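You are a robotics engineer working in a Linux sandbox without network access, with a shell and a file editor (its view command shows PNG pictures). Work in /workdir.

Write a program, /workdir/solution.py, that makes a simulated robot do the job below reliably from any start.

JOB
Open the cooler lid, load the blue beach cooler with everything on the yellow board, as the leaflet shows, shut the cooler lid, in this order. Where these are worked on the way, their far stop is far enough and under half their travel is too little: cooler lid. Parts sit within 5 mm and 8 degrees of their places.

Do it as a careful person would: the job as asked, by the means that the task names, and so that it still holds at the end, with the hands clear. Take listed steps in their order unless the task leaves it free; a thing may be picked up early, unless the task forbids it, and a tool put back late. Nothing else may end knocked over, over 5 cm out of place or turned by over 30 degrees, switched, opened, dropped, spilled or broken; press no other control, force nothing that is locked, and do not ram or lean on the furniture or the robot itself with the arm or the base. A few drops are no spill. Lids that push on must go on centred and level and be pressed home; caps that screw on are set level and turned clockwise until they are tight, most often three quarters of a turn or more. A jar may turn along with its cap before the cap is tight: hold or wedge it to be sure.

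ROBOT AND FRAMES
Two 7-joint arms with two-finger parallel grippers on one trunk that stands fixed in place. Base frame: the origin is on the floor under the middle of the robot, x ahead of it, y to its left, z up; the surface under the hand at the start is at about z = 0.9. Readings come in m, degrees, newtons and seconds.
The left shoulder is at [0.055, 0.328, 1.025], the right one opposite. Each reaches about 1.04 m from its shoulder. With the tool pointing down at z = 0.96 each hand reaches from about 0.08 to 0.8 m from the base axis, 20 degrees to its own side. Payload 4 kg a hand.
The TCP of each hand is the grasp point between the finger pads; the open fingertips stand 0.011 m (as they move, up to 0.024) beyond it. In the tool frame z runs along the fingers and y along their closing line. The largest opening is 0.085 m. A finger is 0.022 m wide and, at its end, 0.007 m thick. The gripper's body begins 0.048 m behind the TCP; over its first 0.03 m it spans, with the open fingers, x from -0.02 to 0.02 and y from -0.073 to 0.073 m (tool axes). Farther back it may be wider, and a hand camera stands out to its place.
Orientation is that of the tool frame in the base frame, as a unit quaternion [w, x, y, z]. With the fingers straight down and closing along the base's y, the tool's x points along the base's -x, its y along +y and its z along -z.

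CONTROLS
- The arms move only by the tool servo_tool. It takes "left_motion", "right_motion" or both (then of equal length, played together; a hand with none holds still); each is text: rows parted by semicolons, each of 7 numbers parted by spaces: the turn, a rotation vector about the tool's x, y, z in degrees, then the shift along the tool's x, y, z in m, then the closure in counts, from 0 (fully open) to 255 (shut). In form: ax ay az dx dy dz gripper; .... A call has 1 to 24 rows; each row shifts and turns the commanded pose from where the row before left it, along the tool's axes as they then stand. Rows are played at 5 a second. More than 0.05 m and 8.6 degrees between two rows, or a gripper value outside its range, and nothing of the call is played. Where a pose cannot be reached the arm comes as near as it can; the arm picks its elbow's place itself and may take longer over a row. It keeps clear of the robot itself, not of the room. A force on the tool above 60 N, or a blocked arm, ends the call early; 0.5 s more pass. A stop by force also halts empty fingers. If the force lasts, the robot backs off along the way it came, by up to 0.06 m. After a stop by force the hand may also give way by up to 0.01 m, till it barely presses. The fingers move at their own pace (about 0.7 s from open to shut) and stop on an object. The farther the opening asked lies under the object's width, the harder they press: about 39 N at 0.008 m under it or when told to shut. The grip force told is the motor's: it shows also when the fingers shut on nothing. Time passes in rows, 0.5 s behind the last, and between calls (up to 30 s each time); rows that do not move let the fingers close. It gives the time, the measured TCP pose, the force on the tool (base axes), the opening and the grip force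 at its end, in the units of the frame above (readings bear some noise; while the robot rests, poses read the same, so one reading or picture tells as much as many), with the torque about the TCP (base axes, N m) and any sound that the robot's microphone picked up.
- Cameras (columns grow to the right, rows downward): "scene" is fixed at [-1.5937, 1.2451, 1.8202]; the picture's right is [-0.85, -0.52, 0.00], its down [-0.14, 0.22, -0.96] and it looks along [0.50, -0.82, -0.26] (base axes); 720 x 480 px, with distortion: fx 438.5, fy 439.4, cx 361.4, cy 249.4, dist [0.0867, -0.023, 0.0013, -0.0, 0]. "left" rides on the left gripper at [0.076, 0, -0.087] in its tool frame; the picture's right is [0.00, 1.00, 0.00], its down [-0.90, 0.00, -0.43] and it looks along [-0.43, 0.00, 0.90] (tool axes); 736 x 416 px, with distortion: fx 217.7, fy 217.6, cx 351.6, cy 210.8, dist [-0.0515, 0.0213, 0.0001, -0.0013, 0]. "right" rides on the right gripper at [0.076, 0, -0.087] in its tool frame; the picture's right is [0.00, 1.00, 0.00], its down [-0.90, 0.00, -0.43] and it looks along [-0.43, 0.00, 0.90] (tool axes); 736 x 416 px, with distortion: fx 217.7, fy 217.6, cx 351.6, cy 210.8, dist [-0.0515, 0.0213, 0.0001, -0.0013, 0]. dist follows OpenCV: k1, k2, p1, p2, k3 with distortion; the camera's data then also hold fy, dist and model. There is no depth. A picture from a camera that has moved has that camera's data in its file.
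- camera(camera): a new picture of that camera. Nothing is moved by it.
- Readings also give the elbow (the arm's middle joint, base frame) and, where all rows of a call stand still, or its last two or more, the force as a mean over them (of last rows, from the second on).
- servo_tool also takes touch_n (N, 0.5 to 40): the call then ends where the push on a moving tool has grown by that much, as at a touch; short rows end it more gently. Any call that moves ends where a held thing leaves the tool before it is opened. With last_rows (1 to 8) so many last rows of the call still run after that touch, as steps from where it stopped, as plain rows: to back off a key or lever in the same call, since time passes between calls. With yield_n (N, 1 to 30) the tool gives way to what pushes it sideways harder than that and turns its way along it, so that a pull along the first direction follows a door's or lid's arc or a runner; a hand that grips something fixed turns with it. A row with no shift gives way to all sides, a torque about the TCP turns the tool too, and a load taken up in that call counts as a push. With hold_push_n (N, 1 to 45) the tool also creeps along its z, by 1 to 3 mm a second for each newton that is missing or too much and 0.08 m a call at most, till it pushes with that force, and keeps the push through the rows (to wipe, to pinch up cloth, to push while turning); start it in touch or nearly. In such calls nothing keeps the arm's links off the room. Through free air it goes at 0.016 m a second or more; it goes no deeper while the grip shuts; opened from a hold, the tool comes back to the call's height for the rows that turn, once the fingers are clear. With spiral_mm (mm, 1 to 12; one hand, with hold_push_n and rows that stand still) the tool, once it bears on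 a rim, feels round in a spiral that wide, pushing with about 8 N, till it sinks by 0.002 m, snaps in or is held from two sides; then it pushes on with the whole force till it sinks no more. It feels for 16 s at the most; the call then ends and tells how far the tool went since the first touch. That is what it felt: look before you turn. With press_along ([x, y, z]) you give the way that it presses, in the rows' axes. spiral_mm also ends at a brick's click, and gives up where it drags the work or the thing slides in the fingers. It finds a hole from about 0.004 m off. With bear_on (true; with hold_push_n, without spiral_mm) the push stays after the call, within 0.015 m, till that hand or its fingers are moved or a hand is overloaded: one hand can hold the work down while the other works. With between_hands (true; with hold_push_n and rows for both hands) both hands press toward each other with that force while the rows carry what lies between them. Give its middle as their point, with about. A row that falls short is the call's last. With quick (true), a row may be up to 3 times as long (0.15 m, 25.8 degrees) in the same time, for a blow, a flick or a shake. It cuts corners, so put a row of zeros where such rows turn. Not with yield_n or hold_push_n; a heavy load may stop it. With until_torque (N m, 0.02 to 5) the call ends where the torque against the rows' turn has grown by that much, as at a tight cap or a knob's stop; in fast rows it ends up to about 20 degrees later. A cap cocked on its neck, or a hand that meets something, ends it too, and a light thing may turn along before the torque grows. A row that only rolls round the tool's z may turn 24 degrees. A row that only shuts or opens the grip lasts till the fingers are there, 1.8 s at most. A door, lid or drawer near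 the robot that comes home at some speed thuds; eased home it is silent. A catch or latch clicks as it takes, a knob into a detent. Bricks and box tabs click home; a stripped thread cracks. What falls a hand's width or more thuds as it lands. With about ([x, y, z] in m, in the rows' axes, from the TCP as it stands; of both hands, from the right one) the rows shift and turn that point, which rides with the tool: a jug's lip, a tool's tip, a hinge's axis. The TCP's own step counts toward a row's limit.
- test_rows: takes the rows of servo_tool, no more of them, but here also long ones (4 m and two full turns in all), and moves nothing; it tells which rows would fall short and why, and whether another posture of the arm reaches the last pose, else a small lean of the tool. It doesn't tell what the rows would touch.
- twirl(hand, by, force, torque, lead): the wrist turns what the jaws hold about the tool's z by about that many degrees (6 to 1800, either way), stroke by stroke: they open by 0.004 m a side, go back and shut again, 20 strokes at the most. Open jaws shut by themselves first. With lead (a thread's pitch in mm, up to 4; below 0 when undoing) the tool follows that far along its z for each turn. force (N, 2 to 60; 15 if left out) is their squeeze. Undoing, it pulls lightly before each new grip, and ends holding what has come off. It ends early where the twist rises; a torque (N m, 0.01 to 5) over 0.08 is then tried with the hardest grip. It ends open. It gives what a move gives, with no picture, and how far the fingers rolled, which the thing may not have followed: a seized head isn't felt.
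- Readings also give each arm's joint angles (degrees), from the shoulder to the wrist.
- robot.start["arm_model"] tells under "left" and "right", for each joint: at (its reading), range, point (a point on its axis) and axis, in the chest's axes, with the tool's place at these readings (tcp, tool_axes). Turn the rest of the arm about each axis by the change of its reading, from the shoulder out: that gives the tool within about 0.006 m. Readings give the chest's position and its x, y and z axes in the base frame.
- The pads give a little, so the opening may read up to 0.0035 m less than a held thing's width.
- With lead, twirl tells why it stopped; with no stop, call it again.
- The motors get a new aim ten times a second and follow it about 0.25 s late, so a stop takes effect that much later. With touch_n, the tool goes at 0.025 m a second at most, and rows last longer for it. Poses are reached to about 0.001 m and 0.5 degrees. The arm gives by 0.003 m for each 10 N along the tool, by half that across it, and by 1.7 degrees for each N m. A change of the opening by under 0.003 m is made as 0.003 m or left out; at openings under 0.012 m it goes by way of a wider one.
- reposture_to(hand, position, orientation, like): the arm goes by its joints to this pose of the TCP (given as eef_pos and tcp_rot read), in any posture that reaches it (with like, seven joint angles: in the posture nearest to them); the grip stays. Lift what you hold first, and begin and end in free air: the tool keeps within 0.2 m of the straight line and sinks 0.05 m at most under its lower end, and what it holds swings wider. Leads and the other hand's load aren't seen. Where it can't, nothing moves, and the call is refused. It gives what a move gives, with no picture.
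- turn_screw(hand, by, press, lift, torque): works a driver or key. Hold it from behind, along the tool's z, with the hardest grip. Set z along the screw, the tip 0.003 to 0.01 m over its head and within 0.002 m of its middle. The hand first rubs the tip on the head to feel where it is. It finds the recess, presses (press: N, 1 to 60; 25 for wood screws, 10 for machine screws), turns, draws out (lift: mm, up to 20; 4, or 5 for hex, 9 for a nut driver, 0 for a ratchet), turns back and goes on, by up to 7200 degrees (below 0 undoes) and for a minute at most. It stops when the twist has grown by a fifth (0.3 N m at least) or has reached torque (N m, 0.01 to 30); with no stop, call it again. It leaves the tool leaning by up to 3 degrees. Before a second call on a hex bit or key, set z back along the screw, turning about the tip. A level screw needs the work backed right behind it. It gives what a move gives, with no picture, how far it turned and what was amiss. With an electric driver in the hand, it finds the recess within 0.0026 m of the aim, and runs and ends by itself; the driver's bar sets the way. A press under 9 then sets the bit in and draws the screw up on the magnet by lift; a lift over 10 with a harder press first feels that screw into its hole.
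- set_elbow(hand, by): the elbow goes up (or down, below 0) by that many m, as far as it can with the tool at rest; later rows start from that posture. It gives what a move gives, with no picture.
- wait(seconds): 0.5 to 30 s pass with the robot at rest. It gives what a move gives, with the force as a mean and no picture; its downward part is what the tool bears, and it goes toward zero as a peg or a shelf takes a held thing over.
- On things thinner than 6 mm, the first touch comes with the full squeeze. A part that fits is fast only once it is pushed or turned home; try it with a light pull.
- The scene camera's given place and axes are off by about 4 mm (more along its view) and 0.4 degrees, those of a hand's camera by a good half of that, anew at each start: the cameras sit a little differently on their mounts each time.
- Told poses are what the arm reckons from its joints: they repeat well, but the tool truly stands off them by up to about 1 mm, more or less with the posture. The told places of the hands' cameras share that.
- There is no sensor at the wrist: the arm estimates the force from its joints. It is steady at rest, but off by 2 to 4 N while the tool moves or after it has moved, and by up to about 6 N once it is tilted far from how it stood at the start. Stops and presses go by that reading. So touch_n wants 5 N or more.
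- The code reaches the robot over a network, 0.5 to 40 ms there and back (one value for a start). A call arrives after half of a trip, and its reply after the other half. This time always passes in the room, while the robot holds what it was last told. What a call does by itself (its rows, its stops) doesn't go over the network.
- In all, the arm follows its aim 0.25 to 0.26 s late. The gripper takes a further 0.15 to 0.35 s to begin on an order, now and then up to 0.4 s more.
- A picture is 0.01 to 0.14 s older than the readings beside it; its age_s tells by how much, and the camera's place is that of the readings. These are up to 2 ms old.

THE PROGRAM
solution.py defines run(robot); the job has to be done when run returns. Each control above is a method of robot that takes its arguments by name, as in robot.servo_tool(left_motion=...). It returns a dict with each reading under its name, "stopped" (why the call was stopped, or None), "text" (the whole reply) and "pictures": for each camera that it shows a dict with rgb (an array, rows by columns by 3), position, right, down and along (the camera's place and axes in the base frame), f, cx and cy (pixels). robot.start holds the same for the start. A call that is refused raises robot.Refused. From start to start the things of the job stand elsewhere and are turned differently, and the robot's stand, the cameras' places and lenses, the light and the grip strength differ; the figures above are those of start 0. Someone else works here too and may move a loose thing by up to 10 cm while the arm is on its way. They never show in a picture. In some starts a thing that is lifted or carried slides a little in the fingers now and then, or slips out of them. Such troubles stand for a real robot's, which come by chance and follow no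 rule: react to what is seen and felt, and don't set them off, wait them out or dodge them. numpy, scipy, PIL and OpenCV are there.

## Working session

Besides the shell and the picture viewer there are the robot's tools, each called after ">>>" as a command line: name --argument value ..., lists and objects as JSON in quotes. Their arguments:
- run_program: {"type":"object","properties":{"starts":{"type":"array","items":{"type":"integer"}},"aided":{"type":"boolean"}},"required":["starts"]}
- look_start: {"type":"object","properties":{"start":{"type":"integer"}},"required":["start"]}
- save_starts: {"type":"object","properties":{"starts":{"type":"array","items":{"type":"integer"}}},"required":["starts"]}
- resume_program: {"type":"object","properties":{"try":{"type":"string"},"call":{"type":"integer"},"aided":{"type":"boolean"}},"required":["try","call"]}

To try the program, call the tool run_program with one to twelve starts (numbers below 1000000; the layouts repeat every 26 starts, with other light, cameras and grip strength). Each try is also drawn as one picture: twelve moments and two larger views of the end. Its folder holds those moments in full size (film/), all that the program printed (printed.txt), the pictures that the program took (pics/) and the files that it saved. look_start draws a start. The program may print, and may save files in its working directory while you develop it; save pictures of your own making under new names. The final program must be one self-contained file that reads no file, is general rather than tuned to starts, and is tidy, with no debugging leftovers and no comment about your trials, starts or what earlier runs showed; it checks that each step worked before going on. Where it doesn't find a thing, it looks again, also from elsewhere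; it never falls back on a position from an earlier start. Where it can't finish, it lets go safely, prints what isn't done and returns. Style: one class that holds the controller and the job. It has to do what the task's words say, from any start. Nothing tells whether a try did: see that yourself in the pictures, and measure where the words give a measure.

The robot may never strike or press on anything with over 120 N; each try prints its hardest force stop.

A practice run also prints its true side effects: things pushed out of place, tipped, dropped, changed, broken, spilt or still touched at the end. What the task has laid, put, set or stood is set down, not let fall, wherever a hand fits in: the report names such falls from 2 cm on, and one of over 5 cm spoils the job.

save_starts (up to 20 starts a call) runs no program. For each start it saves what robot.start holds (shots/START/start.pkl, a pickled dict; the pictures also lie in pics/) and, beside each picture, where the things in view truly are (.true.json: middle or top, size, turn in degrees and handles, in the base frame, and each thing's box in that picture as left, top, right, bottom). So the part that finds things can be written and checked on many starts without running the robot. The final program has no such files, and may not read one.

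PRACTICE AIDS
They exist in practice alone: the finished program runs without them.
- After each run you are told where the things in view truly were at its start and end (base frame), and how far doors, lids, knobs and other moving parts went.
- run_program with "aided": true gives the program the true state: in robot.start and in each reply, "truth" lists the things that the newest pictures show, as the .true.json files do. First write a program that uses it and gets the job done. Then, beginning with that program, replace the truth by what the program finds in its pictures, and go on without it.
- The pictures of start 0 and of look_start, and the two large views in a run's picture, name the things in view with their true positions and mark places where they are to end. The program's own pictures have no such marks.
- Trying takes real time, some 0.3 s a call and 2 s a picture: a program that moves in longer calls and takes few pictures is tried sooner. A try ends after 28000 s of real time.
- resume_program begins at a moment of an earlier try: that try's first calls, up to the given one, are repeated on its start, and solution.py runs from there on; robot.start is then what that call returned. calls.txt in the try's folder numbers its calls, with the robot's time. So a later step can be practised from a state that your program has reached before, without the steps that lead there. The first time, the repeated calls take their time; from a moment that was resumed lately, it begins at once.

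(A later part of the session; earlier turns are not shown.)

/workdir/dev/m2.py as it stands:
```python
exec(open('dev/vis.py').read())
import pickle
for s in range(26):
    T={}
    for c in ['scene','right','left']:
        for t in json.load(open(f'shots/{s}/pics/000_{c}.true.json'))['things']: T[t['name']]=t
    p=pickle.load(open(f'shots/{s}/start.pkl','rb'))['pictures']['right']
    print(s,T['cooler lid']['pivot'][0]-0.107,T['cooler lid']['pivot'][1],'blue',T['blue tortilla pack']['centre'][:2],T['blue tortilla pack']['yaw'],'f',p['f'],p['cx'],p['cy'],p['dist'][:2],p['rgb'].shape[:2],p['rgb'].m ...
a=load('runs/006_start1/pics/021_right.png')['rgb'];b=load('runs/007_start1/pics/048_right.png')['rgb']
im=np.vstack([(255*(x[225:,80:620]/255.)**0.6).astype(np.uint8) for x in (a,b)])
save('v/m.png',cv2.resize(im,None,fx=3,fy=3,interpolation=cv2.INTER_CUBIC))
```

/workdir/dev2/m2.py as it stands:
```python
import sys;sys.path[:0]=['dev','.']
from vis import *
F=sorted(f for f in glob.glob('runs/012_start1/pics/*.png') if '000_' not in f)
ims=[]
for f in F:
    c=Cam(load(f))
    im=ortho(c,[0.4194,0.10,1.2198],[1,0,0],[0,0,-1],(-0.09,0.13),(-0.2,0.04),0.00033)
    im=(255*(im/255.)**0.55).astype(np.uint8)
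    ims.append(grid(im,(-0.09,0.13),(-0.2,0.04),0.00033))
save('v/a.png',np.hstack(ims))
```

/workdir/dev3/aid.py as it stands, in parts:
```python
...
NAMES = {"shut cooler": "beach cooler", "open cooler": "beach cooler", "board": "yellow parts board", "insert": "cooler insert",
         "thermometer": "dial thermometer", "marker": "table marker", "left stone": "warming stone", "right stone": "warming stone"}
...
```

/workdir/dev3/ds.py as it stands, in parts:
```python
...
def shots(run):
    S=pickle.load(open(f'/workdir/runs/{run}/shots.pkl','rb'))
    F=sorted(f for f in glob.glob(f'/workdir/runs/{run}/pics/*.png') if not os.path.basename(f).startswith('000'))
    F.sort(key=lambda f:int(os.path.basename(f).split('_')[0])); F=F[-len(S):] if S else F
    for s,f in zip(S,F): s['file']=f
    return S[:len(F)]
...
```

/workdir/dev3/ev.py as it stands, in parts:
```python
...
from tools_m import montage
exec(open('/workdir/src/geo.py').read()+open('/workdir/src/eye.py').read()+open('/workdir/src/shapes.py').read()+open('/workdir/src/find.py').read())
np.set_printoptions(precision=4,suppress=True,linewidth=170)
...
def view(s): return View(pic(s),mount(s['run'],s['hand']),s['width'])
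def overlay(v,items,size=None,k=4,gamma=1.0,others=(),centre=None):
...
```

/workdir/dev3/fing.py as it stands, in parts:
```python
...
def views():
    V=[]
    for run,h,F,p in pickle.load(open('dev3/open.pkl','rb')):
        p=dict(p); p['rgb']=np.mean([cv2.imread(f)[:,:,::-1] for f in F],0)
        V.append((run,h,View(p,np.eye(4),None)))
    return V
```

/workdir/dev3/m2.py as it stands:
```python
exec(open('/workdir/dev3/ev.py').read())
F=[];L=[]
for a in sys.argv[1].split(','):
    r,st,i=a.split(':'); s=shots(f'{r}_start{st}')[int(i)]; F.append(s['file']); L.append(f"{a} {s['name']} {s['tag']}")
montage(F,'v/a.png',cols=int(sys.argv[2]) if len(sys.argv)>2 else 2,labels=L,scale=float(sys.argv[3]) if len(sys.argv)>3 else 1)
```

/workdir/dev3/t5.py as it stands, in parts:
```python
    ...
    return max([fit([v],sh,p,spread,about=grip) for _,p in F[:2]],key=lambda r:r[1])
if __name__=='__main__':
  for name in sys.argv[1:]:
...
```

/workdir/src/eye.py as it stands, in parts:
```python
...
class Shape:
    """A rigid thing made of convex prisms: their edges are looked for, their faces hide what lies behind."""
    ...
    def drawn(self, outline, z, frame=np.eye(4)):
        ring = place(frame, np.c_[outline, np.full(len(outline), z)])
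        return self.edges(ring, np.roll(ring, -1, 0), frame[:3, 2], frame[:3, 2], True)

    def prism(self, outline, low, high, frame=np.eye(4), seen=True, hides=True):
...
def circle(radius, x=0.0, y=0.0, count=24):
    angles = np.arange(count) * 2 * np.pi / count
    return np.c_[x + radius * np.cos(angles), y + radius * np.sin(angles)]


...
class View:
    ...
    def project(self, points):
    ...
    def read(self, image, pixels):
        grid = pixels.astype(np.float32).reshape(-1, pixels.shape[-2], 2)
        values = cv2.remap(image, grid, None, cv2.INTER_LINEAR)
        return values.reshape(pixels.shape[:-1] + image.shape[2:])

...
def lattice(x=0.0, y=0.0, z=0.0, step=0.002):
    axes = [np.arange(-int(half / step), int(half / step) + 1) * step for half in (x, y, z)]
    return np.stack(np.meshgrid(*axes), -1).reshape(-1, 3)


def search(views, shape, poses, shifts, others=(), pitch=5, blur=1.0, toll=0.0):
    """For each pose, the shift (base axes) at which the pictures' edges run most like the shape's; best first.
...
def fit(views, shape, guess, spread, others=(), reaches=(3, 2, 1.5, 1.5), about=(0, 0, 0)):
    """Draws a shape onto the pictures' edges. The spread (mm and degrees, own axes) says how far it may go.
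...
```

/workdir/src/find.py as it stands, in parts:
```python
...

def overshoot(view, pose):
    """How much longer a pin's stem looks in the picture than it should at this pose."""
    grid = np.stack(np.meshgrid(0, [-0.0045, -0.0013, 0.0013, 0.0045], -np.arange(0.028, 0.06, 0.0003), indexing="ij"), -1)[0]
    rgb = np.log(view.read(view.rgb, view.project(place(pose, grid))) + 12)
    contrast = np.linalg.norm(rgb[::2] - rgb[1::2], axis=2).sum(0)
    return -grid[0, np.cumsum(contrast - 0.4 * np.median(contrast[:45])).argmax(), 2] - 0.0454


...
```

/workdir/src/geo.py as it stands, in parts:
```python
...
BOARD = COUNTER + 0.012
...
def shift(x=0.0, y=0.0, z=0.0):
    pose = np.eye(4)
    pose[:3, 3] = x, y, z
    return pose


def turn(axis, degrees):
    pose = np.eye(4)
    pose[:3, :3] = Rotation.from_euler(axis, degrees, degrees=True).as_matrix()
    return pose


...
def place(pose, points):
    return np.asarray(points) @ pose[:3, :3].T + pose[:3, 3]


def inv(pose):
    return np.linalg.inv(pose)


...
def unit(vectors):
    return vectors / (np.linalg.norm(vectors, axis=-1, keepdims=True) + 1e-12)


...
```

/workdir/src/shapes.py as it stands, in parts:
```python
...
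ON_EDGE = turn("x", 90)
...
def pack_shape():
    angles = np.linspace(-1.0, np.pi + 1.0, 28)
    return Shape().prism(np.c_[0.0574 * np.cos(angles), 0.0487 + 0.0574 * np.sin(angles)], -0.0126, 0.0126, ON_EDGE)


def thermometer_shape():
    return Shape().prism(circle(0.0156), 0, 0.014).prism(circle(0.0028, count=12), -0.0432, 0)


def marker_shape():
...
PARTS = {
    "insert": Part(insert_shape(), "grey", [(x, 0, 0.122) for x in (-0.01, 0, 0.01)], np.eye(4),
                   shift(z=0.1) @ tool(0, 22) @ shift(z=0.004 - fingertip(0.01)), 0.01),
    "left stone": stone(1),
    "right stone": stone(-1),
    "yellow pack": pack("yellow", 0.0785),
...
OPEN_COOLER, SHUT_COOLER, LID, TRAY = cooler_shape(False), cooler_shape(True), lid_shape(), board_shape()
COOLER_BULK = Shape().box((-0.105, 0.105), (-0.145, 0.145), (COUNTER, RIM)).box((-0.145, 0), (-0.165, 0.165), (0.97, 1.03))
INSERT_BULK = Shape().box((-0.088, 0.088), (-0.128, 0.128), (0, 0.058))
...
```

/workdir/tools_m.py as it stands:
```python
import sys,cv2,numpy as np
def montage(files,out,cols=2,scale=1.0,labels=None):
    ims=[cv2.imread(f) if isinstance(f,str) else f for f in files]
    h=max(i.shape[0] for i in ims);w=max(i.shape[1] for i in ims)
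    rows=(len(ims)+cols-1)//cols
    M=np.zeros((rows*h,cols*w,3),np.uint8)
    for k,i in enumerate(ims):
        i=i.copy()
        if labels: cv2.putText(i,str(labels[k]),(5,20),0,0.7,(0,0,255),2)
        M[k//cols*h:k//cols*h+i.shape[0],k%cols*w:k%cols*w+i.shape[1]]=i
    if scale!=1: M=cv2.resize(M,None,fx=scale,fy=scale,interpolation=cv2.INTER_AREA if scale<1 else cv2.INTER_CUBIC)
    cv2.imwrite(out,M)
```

>>> run_program --starts '[110,111,112,113]'

```text
start 110: the program ran to its end; ended at 544 s after 316 calls; force stops 0; side effects: none; picture: runs/048_start110/film.png
truly, at the start (base frame, m): cooler lid middle [0.603, -0.205, 1.078], turned to -0.0 degrees (shut 0.0, open 108.0); cooler insert middle [0.324, -0.159, 0.973], turned 92.0 degrees; warming stone middle [0.34, 0.04, 0.965], turned -90.0 degrees; warming stone middle [0.34, -0.32, 0.965], turned -90.0 degrees; yellow tortilla pack middle [0.34, -0.395, 0.965], turned -90.0 degrees; blue tortilla pack middle [0.34, 0.195, 0.965], turned -90.0 degrees; red tortilla pack middle [0.34, -0.475, 0.965], turned -90.0 degrees; green tortilla pack middle [0.34, 0.115, 0.965], turned -90.0 degrees; dial thermometer middle [0.247, -0.479, 0.928], turned -22.0 degrees; table marker middle [0.4, 0.283, 0.918], turned 87.0 degrees; cooler handle middle [0.507, -0.205, 1.0], turned to 112.0 degrees (shut 112.0, open 0.0); dial middle [0.54, 0.34, 0.948], turned to 0.0 degrees (shut 0.0, open 355.0); kitchen timer middle [0.54, 0.34, 0.917], turned -100.0 degrees; yellow parts board middle [0.34, -0.14, 0.922], turned -90.0 degrees; beach cooler middle [0.605, -0.205, 0.982], turned -90.0 degrees; press lever middle [0.659, -0.459, 0.939], turned to 183.0 degrees (shut 0.0, open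 183.0)
truly, at the end (base frame, m): cooler lid middle [0.605, -0.207, 1.078], turned to -0.0 degrees (shut 0.0, open 108.0); table marker middle [0.558, -0.21, 1.009], turned 90.0 degrees; cooler leaflet middle [0.336, -0.83, 1.033], turned -91.0 degrees
truly, parts that move: cooler lid turns from 0 (shut) to 108 (open) degrees: -0 at the start, -0 to 108 on the way, -0 at the end; cooler handle turns from 112 (shut) to 0 (open) degrees: 112 at the start, 112 to 112 on the way, 112 at the end; dial turns from 0 (shut) to 355 (open) degrees: 0 at the start, 0 to 0 on the way, 0 at the end; press lever turns from 0 (shut) to 183 (open) degrees: 183 at the start, 183 to 183 on the way, 183 at the end; middle drawer slides from 0 (shut) to 380 (open) mm: 0 at the start, 0 to 0 on the way, 0 at the end; right drawer slides from 0 (shut) to 380 (open) mm: 0 at the start, 0 to 0 on the way, 0 at the end; left drawer slides from 0 (shut) to 380 (open) mm: 0 at the start, 0 to 0 on the way, 0 at the end; kitchen scale tare button slides from 0 (shut) to 2 (open) mm: -0 at the start, -0 to -0 on the way, -0 at the end
The cooler is loaded and shut.

start 111: the program ran to its end; ended at 543 s after 306 calls; force stops 0; side effects: none; picture: runs/048_start111/film.png
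truly, at the start (base frame, m): cooler lid middle [0.603, -0.055, 1.078], turned to -0.0 degrees (shut 0.0, open 108.0); cooler insert middle [0.336, -0.012, 0.973], turned -169.0 degrees; warming stone middle [0.332, 0.183, 0.965], turned -90.0 degrees; warming stone middle [0.335, -0.177, 0.965], turned -90.0 degrees; yellow tortilla pack middle [0.335, -0.252, 0.965], turned -90.0 degrees; blue tortilla pack middle [0.331, 0.338, 0.965], turned -90.0 degrees; red tortilla pack middle [0.336, -0.332, 0.965], turned -90.0 degrees; green tortilla pack middle [0.332, 0.258, 0.965], turned -90.0 degrees; dial thermometer middle [0.263, -0.43, 0.928], turned -153.0 degrees; table marker middle [0.234, 0.331, 0.923], turned -58.0 degrees; dial middle [0.54, 0.49, 0.948], turned to 0.0 degrees (shut 0.0, open 355.0); tortilla middle [0.565, 0.25, 0.906], its own corners [[0.618, 0.205, 0.906], [0.61, 0.303, 0.906], [0.511, 0.295, 0.906], [0.52, 0.196, 0.906]], 100% lying open; white plate middle [0.565, 0.25, 0.91], turned -90.0 degrees; kitchen timer middle [0.54, 0.49, 0.917], turned -100.0 degrees; cooler handle middle [0.507, -0.055, 1.0], turned to 112.0 degrees (shut 112.0, open 0.0); press lever middle [0.659, -0.309, 0.939], turned to 183.0 degrees (shut 0.0, open 183.0)
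truly, at the end (base frame, m): cooler lid middle [0.601, -0.056, 1.078], turned to -0.0 degrees (shut 0.0, open 108.0); table marker middle [0.555, -0.055, 1.009], turned 89.0 degrees; cooler leaflet middle [0.325, -0.69, 1.033], turned -90.0 degrees; dial middle [0.54, 0.49, 0.948], turned to 0.0 degrees (shut 0.0, open 355.0)
truly, parts that move: cooler lid turns from 0 (shut) to 108 (open) degrees: -0 at the start, -0 to 108 on the way, -0 at the end; dial turns from 0 (shut) to 355 (open) degrees: 0 at the start, 0 to 0 on the way, 0 at the end; cooler handle turns from 112 (shut) to 0 (open) degrees: 112 at the start, 112 to 112 on the way, 112 at the end; press lever turns from 0 (shut) to 183 (open) degrees: 183 at the start, 183 to 183 on the way, 183 at the end; middle drawer slides from 0 (shut) to 380 (open) mm: 0 at the start, 0 to 0 on the way, 0 at the end; left drawer slides from 0 (shut) to 380 (open) mm: 0 at the start, 0 to 0 on the way, 0 at the end; right drawer slides from 0 (shut) to 380 (open) mm: 0 at the start, 0 to 0 on the way, 0 at the end
The cooler is loaded and shut.

start 112: the program ran to its end; ended at 646 s after 372 calls; force stops 0; side effects: none; picture: runs/048_start112/film.png
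truly, at the start (base frame, m): cooler lid middle [0.653, -0.205, 1.078], turned to -0.0 degrees (shut 0.0, open 108.0); cooler insert middle [0.383, -0.144, 0.973], turned -89.0 degrees; warming stone middle [0.379, 0.036, 0.965], turned -89.0 degrees; warming stone middle [0.387, -0.324, 0.965], turned -89.0 degrees; yellow tortilla pack middle [0.389, -0.399, 0.965], turned -89.0 degrees; blue tortilla pack middle [0.376, 0.19, 0.965], turned -89.0 degrees; red tortilla pack middle [0.391, -0.479, 0.965], turned -89.0 degrees; green tortilla pack middle [0.378, 0.11, 0.965], turned -89.0 degrees; dial thermometer middle [0.38, -0.581, 0.928], turned -60.0 degrees; table marker middle [0.463, 0.293, 0.918], turned 14.0 degrees; cooler handle middle [0.557, -0.205, 1.0], turned to 112.0 degrees (shut 112.0, open 0.0); dial middle [0.59, 0.34, 0.948], turned to 0.0 degrees (shut 0.0, open 355.0); yellow parts board middle [0.383, -0.144, 0.922], turned -89.0 degrees; kitchen timer middle [0.59, 0.34, 0.917], turned -100.0 degrees; beach cooler middle [0.655, -0.205, 0.982], turned -90.0 degrees; middle drawer middle [0.419, -0.318, 0.754], slid to 0.0 (shut 0.0, open 0.38)
truly, at the end (base frame, m): cooler lid middle [0.654, -0.207, 1.078], turned to -0.0 degrees (shut 0.0, open 108.0); table marker middle [0.606, -0.209, 1.009], turned 90.0 degrees
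truly, parts that move: cooler lid turns from 0 (shut) to 108 (open) degrees: -0 at the start, -0 to 108 on the way, -0 at the end; cooler handle turns from 112 (shut) to 0 (open) degrees: 112 at the start, 112 to 112 on the way, 112 at the end; dial turns from 0 (shut) to 355 (open) degrees: 0 at the start, 0 to 0 on the way, 0 at the end; middle drawer slides from 0 (shut) to 380 (open) mm: 0 at the start, 0 to 0 on the way, 0 at the end; press lever turns from 0 (shut) to 183 (open) degrees: 183 at the start, 183 to 183 on the way, 183 at the end; left drawer slides from 0 (shut) to 380 (open) mm: 0 at the start, 0 to 0 on the way, 0 at the end; kitchen scale tare button slides from 0 (shut) to 2 (open) mm: -0 at the start, -0 to -0 on the way, -0 at the end; right drawer slides from 0 (shut) to 380 (open) mm: 0 at the start, 0 to 0 on the way, 0 at the end
secure the thermometer: the thermometer is no longer where it was
right stone: the part slipped out of the fingers
marker: the fingers did not close on the part
The cooler is loaded and shut.

start 113: the program ran to its end; ended at 366 s after 188 calls; force stops 0; side effects: none; picture: runs/048_start113/film.png
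truly, at the start (base frame, m): cooler lid middle [0.703, -0.255, 1.078], turned to -0.0 degrees (shut 0.0, open 108.0); cooler insert middle [0.416, -0.183, 0.973], turned 95.0 degrees; warming stone middle [0.436, 0.012, 0.965], turned -90.0 degrees; warming stone middle [0.433, -0.348, 0.965], turned -90.0 degrees; yellow tortilla pack middle [0.433, -0.423, 0.965], turned -90.0 degrees; blue tortilla pack middle [0.437, 0.167, 0.965], turned -90.0 degrees; red tortilla pack middle [0.432, -0.503, 0.965], turned -90.0 degrees; green tortilla pack middle [0.436, 0.087, 0.965], turned -90.0 degrees; table marker middle [0.355, 0.265, 0.918], turned -75.0 degrees; cooler handle middle [0.607, -0.255, 1.0], turned to 112.0 degrees (shut 112.0, open 0.0); yellow parts board middle [0.434, -0.168, 0.922], turned -90.0 degrees; dial middle [0.64, 0.29, 0.948], turned to 0.0 degrees (shut 0.0, open 355.0); kitchen timer middle [0.64, 0.29, 0.917], turned -100.0 degrees; beach cooler middle [0.705, -0.255, 0.982], turned -90.0 degrees; middle drawer middle [0.469, -0.368, 0.754], slid to 0.0 (shut 0.0, open 0.38)
truly, at the end (base frame, m): cooler lid middle [0.857, -0.256, 1.166], turned to 108.0 degrees (shut 0.0, open 108.0); cooler insert middle [0.707, -0.256, 0.979], turned 89.0 degrees; warming stone middle [0.709, -0.146, 0.991], turned -91.0 degrees; warming stone middle [0.707, -0.367, 0.991], turned -90.0 degrees; yellow tortilla pack middle [0.707, -0.178, 0.991], turned -91.0 degrees; blue tortilla pack middle [0.436, 0.168, 0.957], turned -94.0 degrees; red tortilla pack middle [0.432, -0.503, 0.965], turned -90.0 degrees; green tortilla pack middle [0.436, 0.087, 0.965], turned -90.0 degrees; dial thermometer middle [0.511, -0.556, 0.928], turned -39.0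 degrees; table marker middle [0.355, 0.265, 0.918], turned -75.0 degrees
truly, parts that move: cooler lid turns from 0 (shut) to 108 (open) degrees: -0 at the start, -0 to 108 on the way, 108 at the end; cooler handle turns from 112 (shut) to 0 (open) degrees: 112 at the start, 112 to 112 on the way, 112 at the end; dial turns from 0 (shut) to 355 (open) degrees: 0 at the start, 0 to 0 on the way, 0 at the end; middle drawer slides from 0 (shut) to 380 (open) mm: 0 at the start, 0 to 0 on the way, 0 at the end; press lever turns from 0 (shut) to 183 (open) degrees: 183 at the start, 183 to 183 on the way, 183 at the end; left drawer slides from 0 (shut) to 380 (open) mm: 0 at the start, 0 to 0 on the way, 0 at the end
blue pack: the part slipped out of the fingers
blue pack: the blue pack was not found
blue pack: the blue pack is no longer where it was
blue pack: the blue pack is no longer where it was
blue pack: the blue pack is no longer where it was
blue pack: the blue pack is no longer where it was
Not done: blue pack, green pack, red pack, thermometer, marker, turn the dial upright, shut the lid
```

View /workdir/runs/048_start113/film.png

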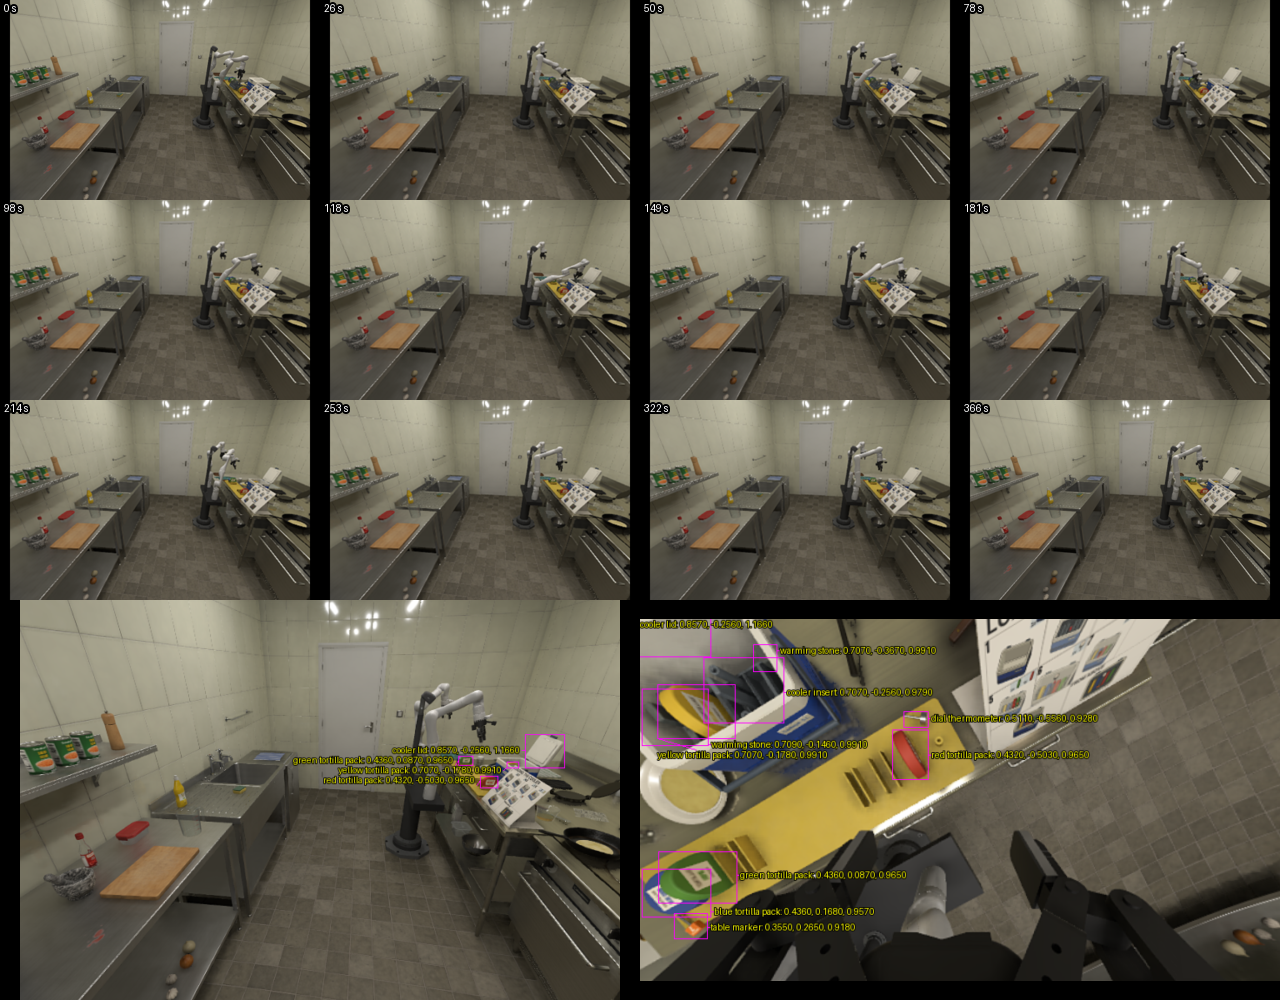

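```bash
cd /workdir; ls runs/048_start113/pics | tail -50 | tr '\n' ' '; grep -n "left the tool\|thud" runs/048_start113/calls.txt | head; sed -n 120,140p runs/048_start113/calls.txt | cut -c1-200
```

```text
131_right.json 131_right.png 142_right.json 142_right.png 144_right.json 144_right.png 147_right.json 147_right.png 149_right.json 149_right.png 154_right.json 154_right.png 156_right.json 156_right.png 158_right.json 158_right.png 160_right.json 160_right.png 165_left.json 165_left.png 169_left.json 169_left.png 174_right.json 174_right.png 176_right.json 176_right.png 178_right.json 178_right.png 183_left.json 183_left.png 187_left.json 187_left.png 192_right.json 192_right.png 194_right.json 194_right.png 196_right.json 196_right.png 201_left.json 201_left.png 205_left.json 205_left.png 210_right.json 210_right.png 212_right.json 212_right.png 214_right.json 214_right.png 219_left.json 219_left.png 120 225.3 s camera
121 230.0 s servo_tool
122 230.1 s camera
123 233.5 s servo_tool
124 234.3 s servo_tool
125 237.2 s servo_tool
126 237.2 s camera
127 239.7 s servo_tool
128 239.7 s camera
129 243.7 s servo_tool
130 243.7 s camera
131 248.6 s servo_tool
132 248.6 s camera
133 253.4 s servo_tool
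134 255.3 s reposture_to
135 258.3 s servo_tool
136 258.3 s camera
137 259.5 s servo_tool
138 260.2 s servo_tool
139 264.0 s servo_tool
140 264.1 s camera
```

```bash
cd /workdir; python3 - <<'E'
from tools_m import montage
import glob
F=[f'runs/048_start113/pics/{n}.png' for n in ('156_right','158_right','165_left','169_left')]
montage(F,'v/a.png',cols=2,labels=F,scale=1)
E
ls runs/048_start113/pics | grep png | tr '\n' ' '
```

```text
000_left.png 000_right.png 000_scene.png 008_right.png 010_right.png 013_right.png 025_right.png 028_right.png 030_right.png 033_right.png 035_right.png 038_right.png 040_right.png 048_right.png 057_right.png 060_right.png 063_right.png 070_right.png 080_right.png 083_right.png 085_right.png 092_right.png 102_right.png 107_right.png 109_right.png 116_right.png 126_right.png 128_right.png 131_right.png 142_right.png 144_right.png 147_right.png 149_right.png 154_right.png 156_right.png 158_right.png 160_right.png 165_left.png 169_left.png 174_right.png 176_right.png 178_right.png 183_left.png 187_left.png 192_right.png 194_right.png 196_right.png 201_left.png 205_left.png 210_right.png 212_right.png 214_right.png 219_left.png 
```

View /workdir/v/a.png

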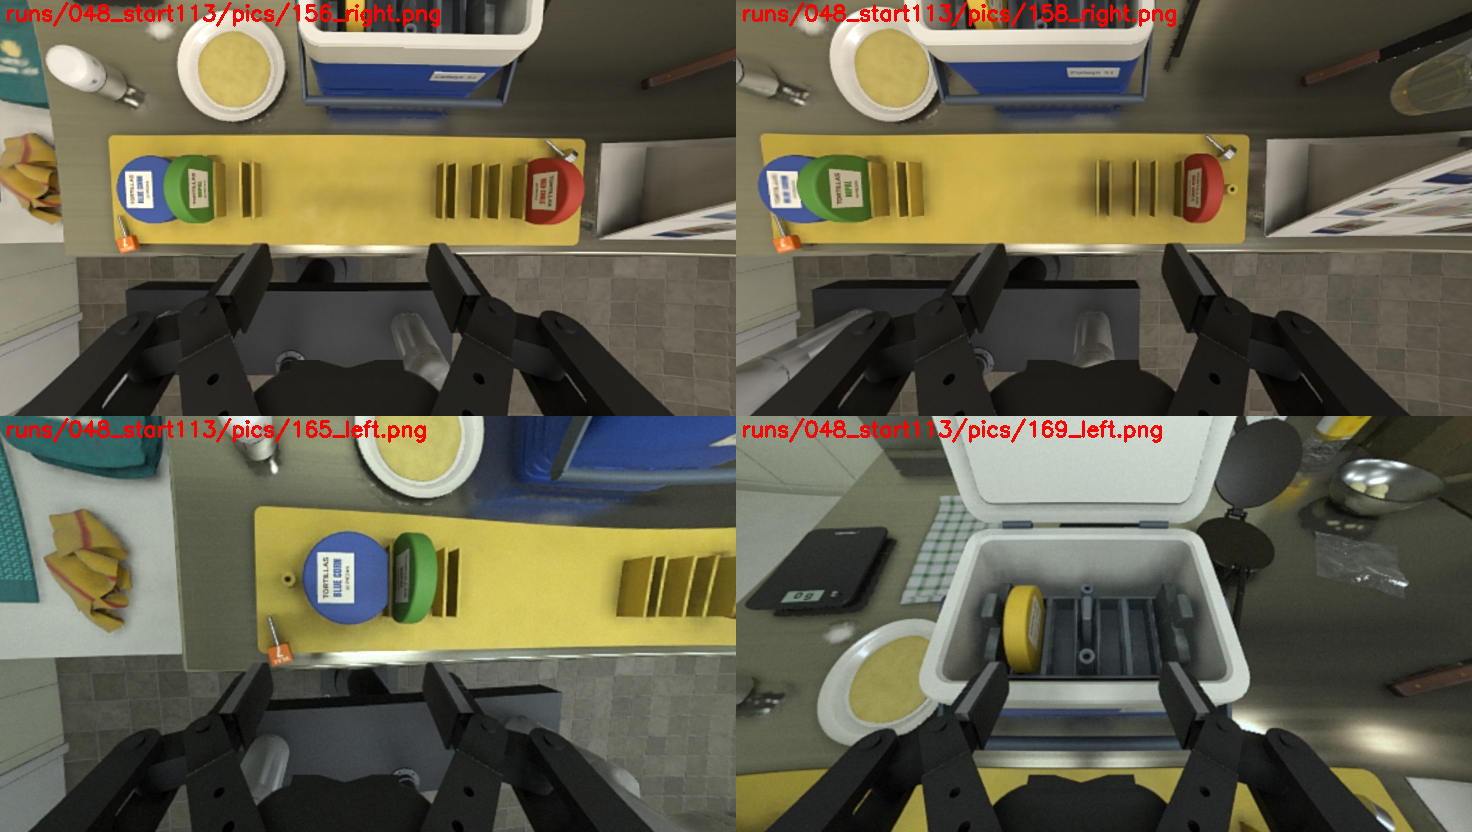

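```bash
cd /workdir; cat dev3/q6.py; python3 dev3/q6.py 20 2>&1 | cut -c1-220
```

```text
# outcome of every slip
exec(open('/workdir/dev3/ev.py').read())
import re
seen=set(); starts=set()
for d in sorted(glob.glob('/workdir/runs/0*')):
    run=os.path.basename(d)
    if not os.path.exists(d+'/log.txt') or not os.path.exists(d+'/shots.pkl') or int(run[:3])<int(sys.argv[1]): continue
    L=open(d+'/log.txt').read().split('\n')
    if not any('STEP open' in l for l in L): continue
    starts.add(run.split('start')[1]); step=''; n=-1
    for k,l in enumerate(L):
        if 'STEP' in l: step=l.split('STEP ')[1]
        if 'LOOK' in l: n=int(l.split()[2])
        if 'grip take' in l: t0=float(l.split()[0])
        if 'left the tool' in l:
            S=shots(run); key=NAMES.get(step,step.replace(' pack',' tortilla pack')); res=None
            def tr(s):
                c=[t for t in s['truth'] if t['name']==key]
                if 'stone' in step: c=[t for t in c if not (t['centre'][2]>0.985 and abs(t['centre'][0]-s['cooler'][0,3])<0.01 and not t['tilt'])]; c=sorted(c,key=lambda t:-abs(t['tilt'])*1000+(-1 if 'left' in step else 1)*t['centre'][1])
                return c[0] if c else None
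            for s in S[n+1:n+5]:
                t=tr(s)
                if t and s['board'] is not None: res=(place(inv(s['board']),t['centre']).round(3).tolist(),t['yaw'],t['tilt']); break
            done='loaded and shut' in open(d+'/printed.txt').read()
            print(run,step,f"{float(l.split()[0])-t0:.1f}s",l.split()[2],res,done)
print(len(starts))
021_start0 left stone 1.5s take ([-0.0, 0.181, 0.963], -91.0, 0) True
022_start19 marker 2.2s load_pin ([-0.003, 0.096, 0.918], 9.0, 90) True
022_start20 thermometer 11.4s lower ([0.34, -0.068, 1.0], 128.0, 2) True
026_start21 insert 2.5s take ([-0.012, -0.026, 0.967], -180.0, 3) False
026_start21 right stone 1.6s take ([0.001, -0.179, 0.965], -89.0, 0) False
026_start21 blue pack 3.3s load_pack ([0.0, 0.312, 0.965], -88.0, 25) False
026_start5 yellow pack 3.0s load_pack ([-0.004, -0.256, 0.966], -91.0, 0) True
029_start9 yellow pack 1.7s take ([-0.015, -0.255, 0.964], -91.0, 0) True
031_start26 shut the lid 1.2s back_off None False
031_start26 shut the lid 1.1s back_off None False
031_start26 shut the lid 1.4s back_off None False
031_start26 shut the lid 1.3s back_off None False
031_start44 yellow pack 3.0s load_pack ([-0.037, -0.21, 0.957], -112.0, 90) False
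033_start61 thermometer 2.7s lay_out ([-0.002, -0.371, 0.939], -173.0, 180) False
041_start54 marker 1.7s take ([-0.023, 0.408, 0.917], 9.0, 90) True
041_start67 right stone 1.3s take ([-0.001, -0.178, 0.964], -90.0, 0) True
043_start81 right stone 1.5s take ([-0.001, -0.179, 0.964], -90.0, 0) False
043_start81 marker 3.3s lay_out ([-0.028, 0.226, 0.947], -18.0, 87) False
043_start81 marker 3.9s load_pin ([0.001, 0.073, 0.917], -165.0, 90) False
043_start82 insert 2.1s take ([-0.001, -0.001, 0.972], -90.0, 0) True
043_start85 right stone 2.7s load_stone ([-0.001, -0.209, 0.981], -90.0, 39) False
043_start86 marker 3.1s load_pin ([-0.036, 0.095, 0.918], 15.0, 90) True
043_start92 marker 5.5s lay_out ([-0.002, 0.1, 0.918], 8.0, 90) True
046_start100 red pack 1.6s take ([-0.016, -0.336, 0.965], -91.0, 0) True
046_start103 yellow pack 1.5s take ([-0.021, -0.256, 0.964], -89.0, 0) True
046_start103 blue pack 2.7s load_pack ([-0.003, 0.334, 0.964], -89.0, 0) True
046_start94 green pack 1.3s take ([-0.004, 0.256, 0.965], -90.0, 0) True
047_start9 right stone 2.6s load_stone ([-0.001, -0.179, 0.964], -90.0, 0) False
66
```

```bash
cd /workdir; python3 dev3/m2.py 047:1:22,047:4:22,047:4:33,047:5:33,047:9:21,047:13:33,043:85:19,047:11:33 2 0.85; for s in 1 4 5 9 11 13; do grep pack runs/047_start$s/printed.txt | grep '\[' ; done
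```

```text
yellow pack 20 ([-0.007, -0.282, 0.98], -90.0, 42)
186 OFF standing yellow pack [  4.  -4. -19.] -7
187 OFF standing yellow pack [ -6.   6. -16.] -9
blue pack 31 ([-0.018, 0.352, 0.994], -90.0, 26)
yellow pack 20 ([-0.006, -0.282, 0.976], -90.0, 43)
192 OFF standing yellow pack [  0. -22.  -9.] -29
blue pack 31 ([-0.045, 0.399, 0.947], 143.0, 107)
yellow pack 20 ([-0.007, -0.283, 0.978], -90.0, 42)
211 OFF standing yellow pack [  0. -27. -10.] -32
blue pack 31 ([-0.021, 0.379, 0.957], 90.0, 92)
blue pack 19 ([-0.007, 0.307, 0.975], -90.0, 44)
189 OFF standing blue pack [  9.   5. -20.] -1
yellow pack 20 ([-0.009, -0.282, 0.977], -90.0, 43)
210 OFF standing yellow pack [ 11. 123. -12.] -42
blue pack 31 ([-0.051, 0.403, 0.947], 141.0, 105)
yellow pack 20 ([-0.008, -0.283, 0.977], -90.0, 44)
215 OFF standing yellow pack [  4.  -4. -17.] -6
blue pack 31 ([-0.058, 0.403, 0.945], 141.0, 107)
```

View /workdir/v/a.png

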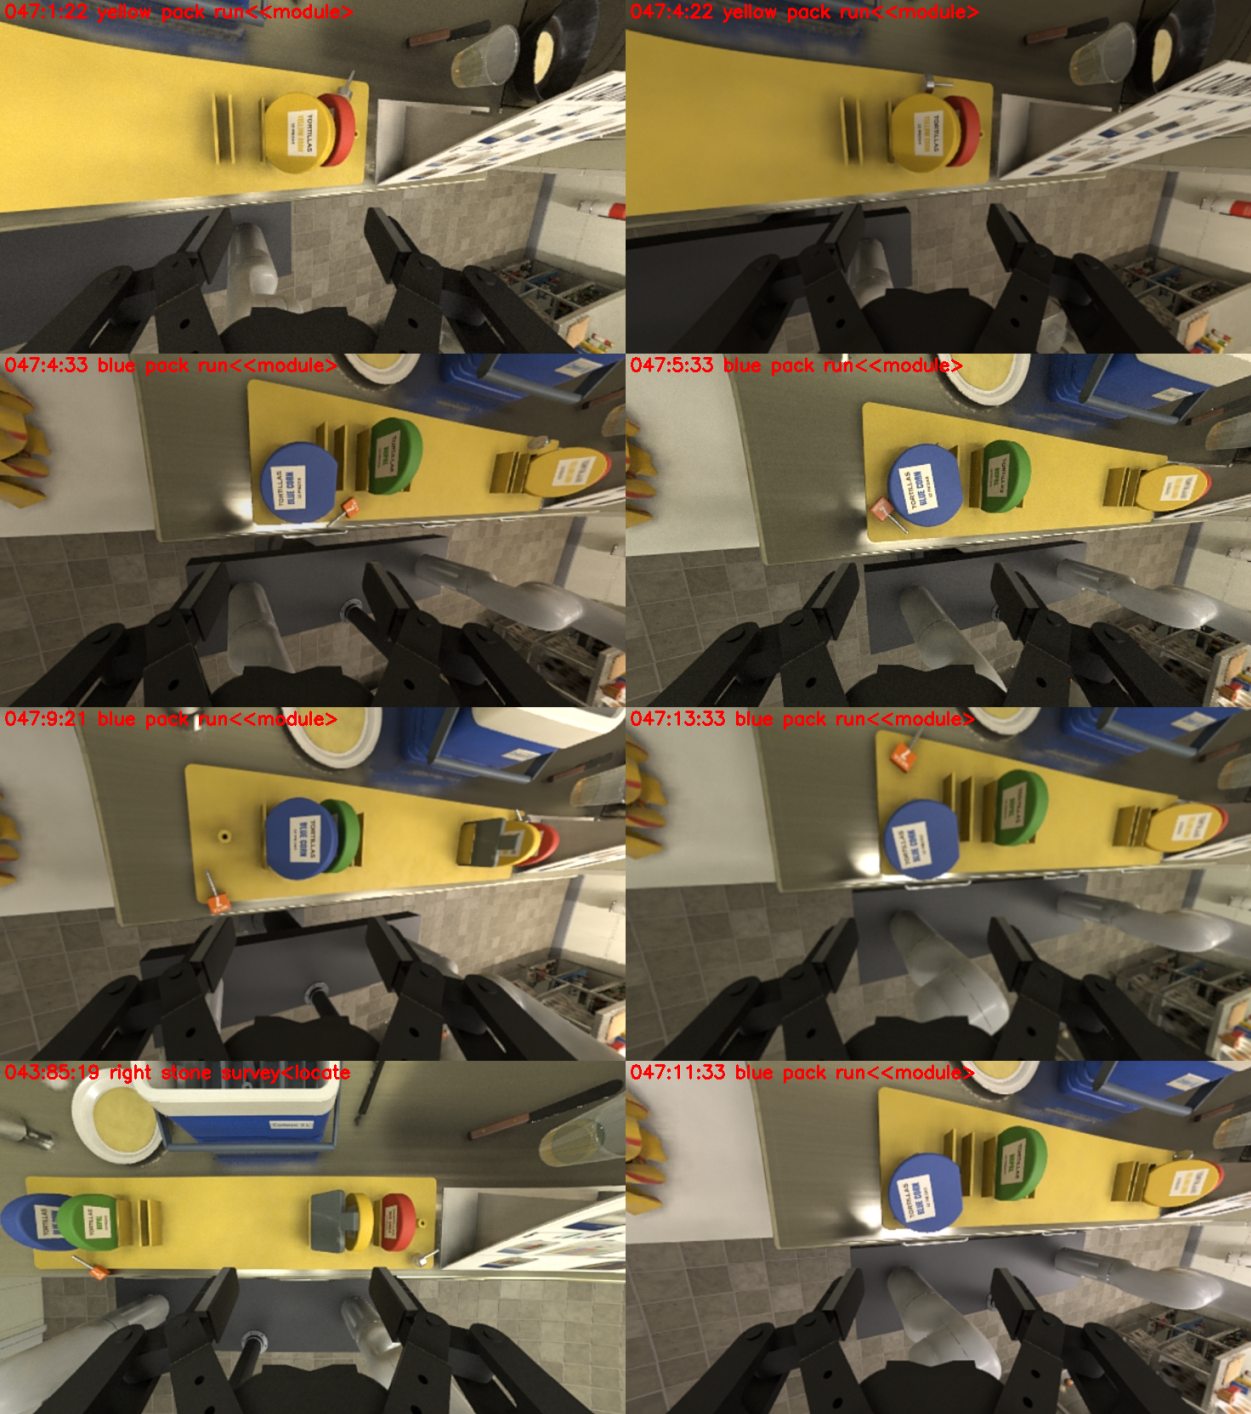

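```bash
cd /workdir; cat > dev3/f1.py <<'E'
exec(open('/workdir/dev3/ev.py').read())
# measure the label: rectify the face of standing packs
ims=[]
for run,i,name in (('047_start5',33,'blue'),('047_start9',21,'blue'),('047_start1',22,'yellow')):
    s=shots(run)[i]; s['run']=run; v=view(s)
    t=[t for t in s['truth'] if t['name']==name+' tortilla pack'][0]; print(t)
    best=[]
    for yaw in range(-30,31,10):
      for sg in (1,-1):
        best.append(shift(*t['centre'])@turn('z',yaw)@turn('x',sg*t['tilt'])@shift(z=-0.053))
    f=search([v],PARTS['red pack'].shape,best,lattice(.004,.004,0,.002))
    p,sup=fit([v],PARTS['red pack'].shape,f[0][1],(2,2,2,4,4,4),about=(0,0,.0487)); print(sup,place(p,[0,0,.053]))
    sg=np.sign(p[2,1])
    g=np.stack(np.meshgrid(np.arange(-.06,.06,.0003),sg*0.0126,np.arange(.11,-.01,-.0003),indexing='ij'),-1)[:,0].transpose(1,0,2)
    ims.append(np.clip(v.read(v.rgb,v.project(place(p,g))),0,255).astype(np.uint8)[:,:,::-1])
cv2.imwrite('v/a.png',np.hstack(ims))
E
python3 dev3/f1.py
```

```text
{'name': 'blue tortilla pack', 'centre': [0.366, 0.377, 0.956], 'size': [0.026, 0.115, 0.106], 'yaw': 90.0, 'tilt': 92, 'foot_top_z': [0.941, 0.971]}
0.93953145992645 [0.3664 0.3754 0.9547]
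{'name': 'blue tortilla pack', 'centre': [0.43, 0.139, 0.976], 'size': [0.026, 0.115, 0.106], 'yaw': -90.0, 'tilt': 44, 'foot_top_z': [0.93, 1.023]}
0.8325096193539878 [0.4335 0.1365 0.9746]
{'name': 'yellow tortilla pack', 'centre': [0.329, -0.401, 0.978], 'size': [0.026, 0.115, 0.106], 'yaw': -90.0, 'tilt': 42, 'foot_top_z': [0.93, 1.026]}
0.7247075258402902 [ 0.3282 -0.3996  0.9779]
```

View /workdir/v/a.png

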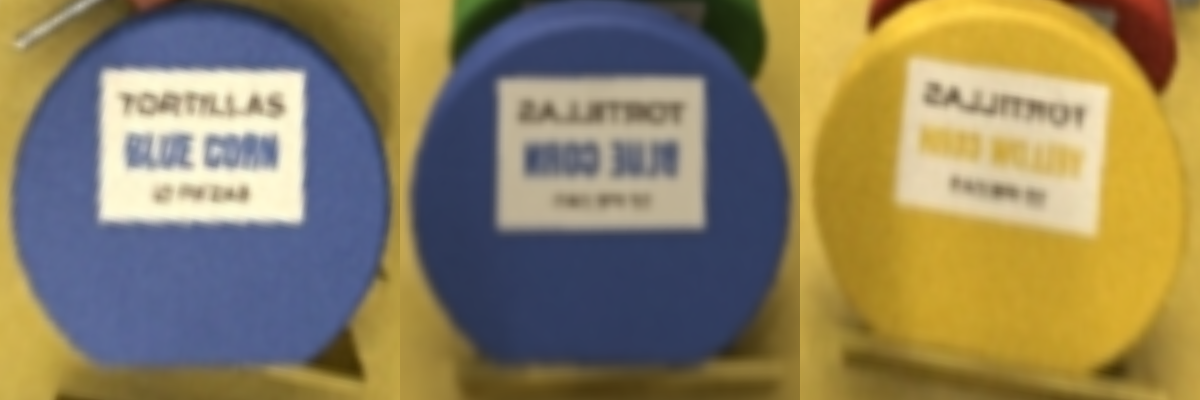

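```bash
cd /workdir; python3 - <<'E'
import re
p='src/shapes.py'; s=open(p).read()
s=s.replace('''    return Shape().prism(np.c_[0.0574 * np.cos(angles), 0.0487 + 0.0574 * np.sin(angles)], -0.0126, 0.0126, ON_EDGE)
''','''    return Shape().prism(np.c_[0.0574 * np.cos(angles), 0.0487 + 0.0574 * np.sin(angles)], -0.0126, 0.0126, ON_EDGE)


def labelled_pack_shape():
    label = [(-0.031, 0.0425), (0.031, 0.0425), (0.031, 0.0885), (-0.031, 0.0885)]
    return pack_shape().drawn(label, 0.0126, ON_EDGE).drawn(label, 0.0126, turn("z", 180) @ ON_EDGE)
''')
s=s.replace('''COOLER_BULK =''','''LABELLED_PACK = labelled_pack_shape()
MIDDLE = shift(z=0.0487)  # of a stone or pack, in its frame
COOLER_BULK =''')
open(p,'w').write(s)
p='src/find.py'; s=open(p).read()
s=s.replace('''def overshoot(view, pose):''','''def find_fallen(views, name, board, y):
    """The pose of a stone or pack that stands, leans or lies about that far along the board, and its support."""
    shape, tint = LABELLED_PACK if "pack" in name else PARTS[name].shape, PARTS[name].colour
    body = place(ON_EDGE, np.c_[circle(0.047, 0, 0.0487)[11:] if "pack" in name else circle(0.03, 0, 0.04), np.zeros(13 if "pack" in name else 24)])

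    def coloured(pose):
        return min(view.read(view.tint(tint), view.project(place(pose, body))).mean() for view in views)

    attitudes = [turn("z", yaw) @ turn("x", lean) @ inv(MIDDLE) for yaw in range(-90, 90, 15) for lean in range(-105, 106, 15)]
    places = lattice(0.13, 0.2, 0.031, 0.01) + [0.02, y, BOARD + 0.045]
    ...


def overshoot(view, pose):''') if False else s
open(p,'w').write(s)
E
cat > dev3/f2.py <<'E'
exec(open('/workdir/dev3/ev.py').read())
def find_fallen(views, name, board, y):
    part = PARTS[name]
    shape = LABELLED_PACK if "pack" in name else part.shape
    body = place(ON_EDGE, np.c_[circle(0.047, 0, 0.0487)[11:], np.zeros(13)]) if "pack" in name else place(ON_EDGE, np.c_[circle(0.03, 0, 0.04), np.zeros(24)])
    def coloured(pose): return min(view.read(view.tint(part.colour), view.project(place(pose, body))).mean() for view in views)
    attitudes = [turn("z", yaw) @ turn("x", lean) @ inv(MIDDLE) for yaw in range(-90, 90, 15) for lean in range(-105, 106, 15)]
    t0=time.time()
    tiles = [board @ shift(x, y + along, BOARD + 0.047) for x in (-0.08, 0, 0.08) for along in np.arange(-0.16, 0.17, 0.08)]
    rough = search(views[:1], shape, [tile @ attitude for tile in tiles for attitude in attitudes], lattice(0.04, 0.04, 0, 0.005), pitch=8, blur=1.8)
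    rough = [pose for _, pose in rough[:400] if views[0].read(views[0].tint(part.colour), views[0].project(place(pose, body))).mean() > 0.6][:30]
    t1=time.time()
    fine=[]
    for pose in rough:
        ray = unit(place(pose, MIDDLE[:3, 3]) - views[0].pose[:3, 3])
        shifts = (lattice(0.004, 0.004, 0, 0.004)[:, None] + np.arange(-0.044, 0.045, 0.004)[:, None] * ray).reshape(-1, 3)
        fine += search(views, shape, [pose], shifts, blur=1.5)
    fine.sort(key=lambda item: -item[0])
    fits = [fit(views, shape, pose, (4, 4, 4, 6, 6, 6), [(TRAY, board)], (5, 4, 3, 2, 1.5, 1.5), MIDDLE[:3, 3]) for _, pose in fine[:8]]
    print('   t',round(t1-t0,1),round(time.time()-t1,1),len(rough),[round(s*min(1,coloured(p)/0.7),2) for p,s in fits])
    return max(((pose, support * min(1, coloured(pose) / 0.7)) for pose, support in fits), key=lambda item: item[1], default=(None, 0))
if __name__=='__main__':
  ims=[]
  for run,idx,name,y in [(f'047_start{k}',(22,23),'yellow pack',-0.28) for k in (1,4,13)]+[(f'047_start{k}',(33,34),'blue pack',0.3) for k in (1,4,5,11)]+[('047_start9',(21,22),'blue pack',.3),('043_start85',(18,19),'right stone',-.2),('047_start9',(21,22),'green pack',.3),('047_start9',(21,22),'left stone',.3),('047_start9',(21,22),'yellow pack',.3)]:
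    S=[shots(run)[i] for i in idx]
    for s in S: s['run']=run
    V=[view(s) for s in S]
    pose,sup=find_fallen(V,name,S[0]['board'],y)
    if pose is None: print(run,name,None); continue
    t=min([t for t in S[0]['truth'] if t['name']==NAMES.get(name,name.replace(' pack',' tortilla pack'))] or [dict(centre=[0,0,0],tilt=0)],key=lambda t:np.linalg.norm(t['centre']-pose[:3,3]))
    print(run,name,round(sup,2),((place(pose,[0,0,.053])-t['centre'])*1000).round(1),round(np.degrees(np.arccos(pose[2,2]))),t['tilt'])
    ims.append(overlay(V[1],[(LABELLED_PACK if 'pack' in name else PARTS[name].shape,pose)],(150,150),2))
  while len(ims)%4: ims.append(ims[0]*0)
  cv2.imwrite('v/a.png',np.vstack([np.hstack(ims[i:i+4]) for i in range(0,len(ims),4)]))
E
python3 dev3/f2.py
```

```text
   t 2.2 0.4 30 [np.float64(0.65), np.float64(0.68), np.float64(0.62), np.float64(0.67), np.float64(0.68), np.float64(0.6), np.float64(0.66), np.float64(0.2)]
047_start1 yellow pack 0.68 [-1.   1.1 -0.7] 43 42
   t 2.3 0.4 30 [np.float64(0.69), np.float64(0.5), np.float64(0.56), np.float64(0.5), np.float64(0.65), np.float64(0.64), np.float64(0.7), np.float64(0.52)]
047_start4 yellow pack 0.7 [ 2.4  1.9 -0.1] 42 43
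   t 2.3 0.4 30 [np.float64(0.68), np.float64(0.5), np.float64(0.65), np.float64(0.55), np.float64(0.53), np.float64(0.55), np.float64(0.58), np.float64(0.21)]
047_start13 yellow pack 0.68 [ 2.  -0.5  0.4] 45 44
   t 2.1 0.3 16 [np.float64(0.82), np.float64(0.82), np.float64(0.63), np.float64(0.45), np.float64(0.36), np.float64(0.35), np.float64(0.35), np.float64(0.36)]
047_start1 blue pack 0.82 [ 2.4  1.2 -3.9] 17 26
   t 2.1 0.3 30 [np.float64(0.51), np.float64(0.48), np.float64(0.61), np.float64(0.6), np.float64(0.43), np.float64(0.59), np.float64(0.49), np.float64(0.51)]
047_start4 blue pack 0.61 [-0.4 -3.5 -3.9] 112 107
   t 2.0 0.3 30 [np.float64(0.86), np.float64(0.84), np.float64(0.83), np.float64(0.75), np.float64(0.76), np.float64(0.63), np.float64(0.76), np.float64(0.72)]
047_start5 blue pack 0.86 [-0.  -1.6 -1.8] 90 92
   t 1.8 0.3 30 [np.float64(0.73), np.float64(0.53), np.float64(0.53), np.float64(0.72), np.float64(0.44), np.float64(0.75), np.float64(0.64), np.float64(0.67)]
047_start11 blue pack 0.75 [ 0.9 -0.1 -1.7] 105 105
   t 2.0 0.3 30 [np.float64(0.45), np.float64(0.55), np.float64(0.45), np.float64(0.51), np.float64(0.51), np.float64(0.38), np.float64(0.35), np.float64(0.38)]
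047_start9 blue pack 0.55 [ 3.2 -6.6 -6.7] 61 44
   t 1.8 0.3 30 [np.float64(0.19), np.float64(0.73), np.float64(0.63), np.float64(0.23), np.float64(0.62), np.float64(0.61), np.float64(0.25), np.float64(0.63)]
043_start85 right stone 0.73 [-111.1  122.   -59.2] 14 39
   t 1.9 0.3 30 [np.float64(0.0), np.float64(0.04), np.float64(0.0), np.float64(0.08), np.float64(0.1), np.float64(0.0), np.float64(0.11), np.float64(0.07)]
047_start9 green pack 0.11 [ -0.9   2.7 -11.4] 90 6
   t 2.3 0.4 30 [np.float64(0.61), np.float64(0.21), np.float64(0.35), np.float64(0.12), np.float64(0.46), np.float64(0.29), np.float64(0.07), np.float64(0.43)]
047_start9 left stone 0.61 [-85.8 384.2  30.7] 15 0
   t 2.2 0.4 30 [np.float64(0.55), np.float64(0.49), np.float64(0.37), np.float64(0.41), np.float64(0.43), np.float64(0.35), np.float64(0.38), np.float64(0.0)]
047_start9 yellow pack 0.55 [-82.2 546.  -38.4] 14 0
```

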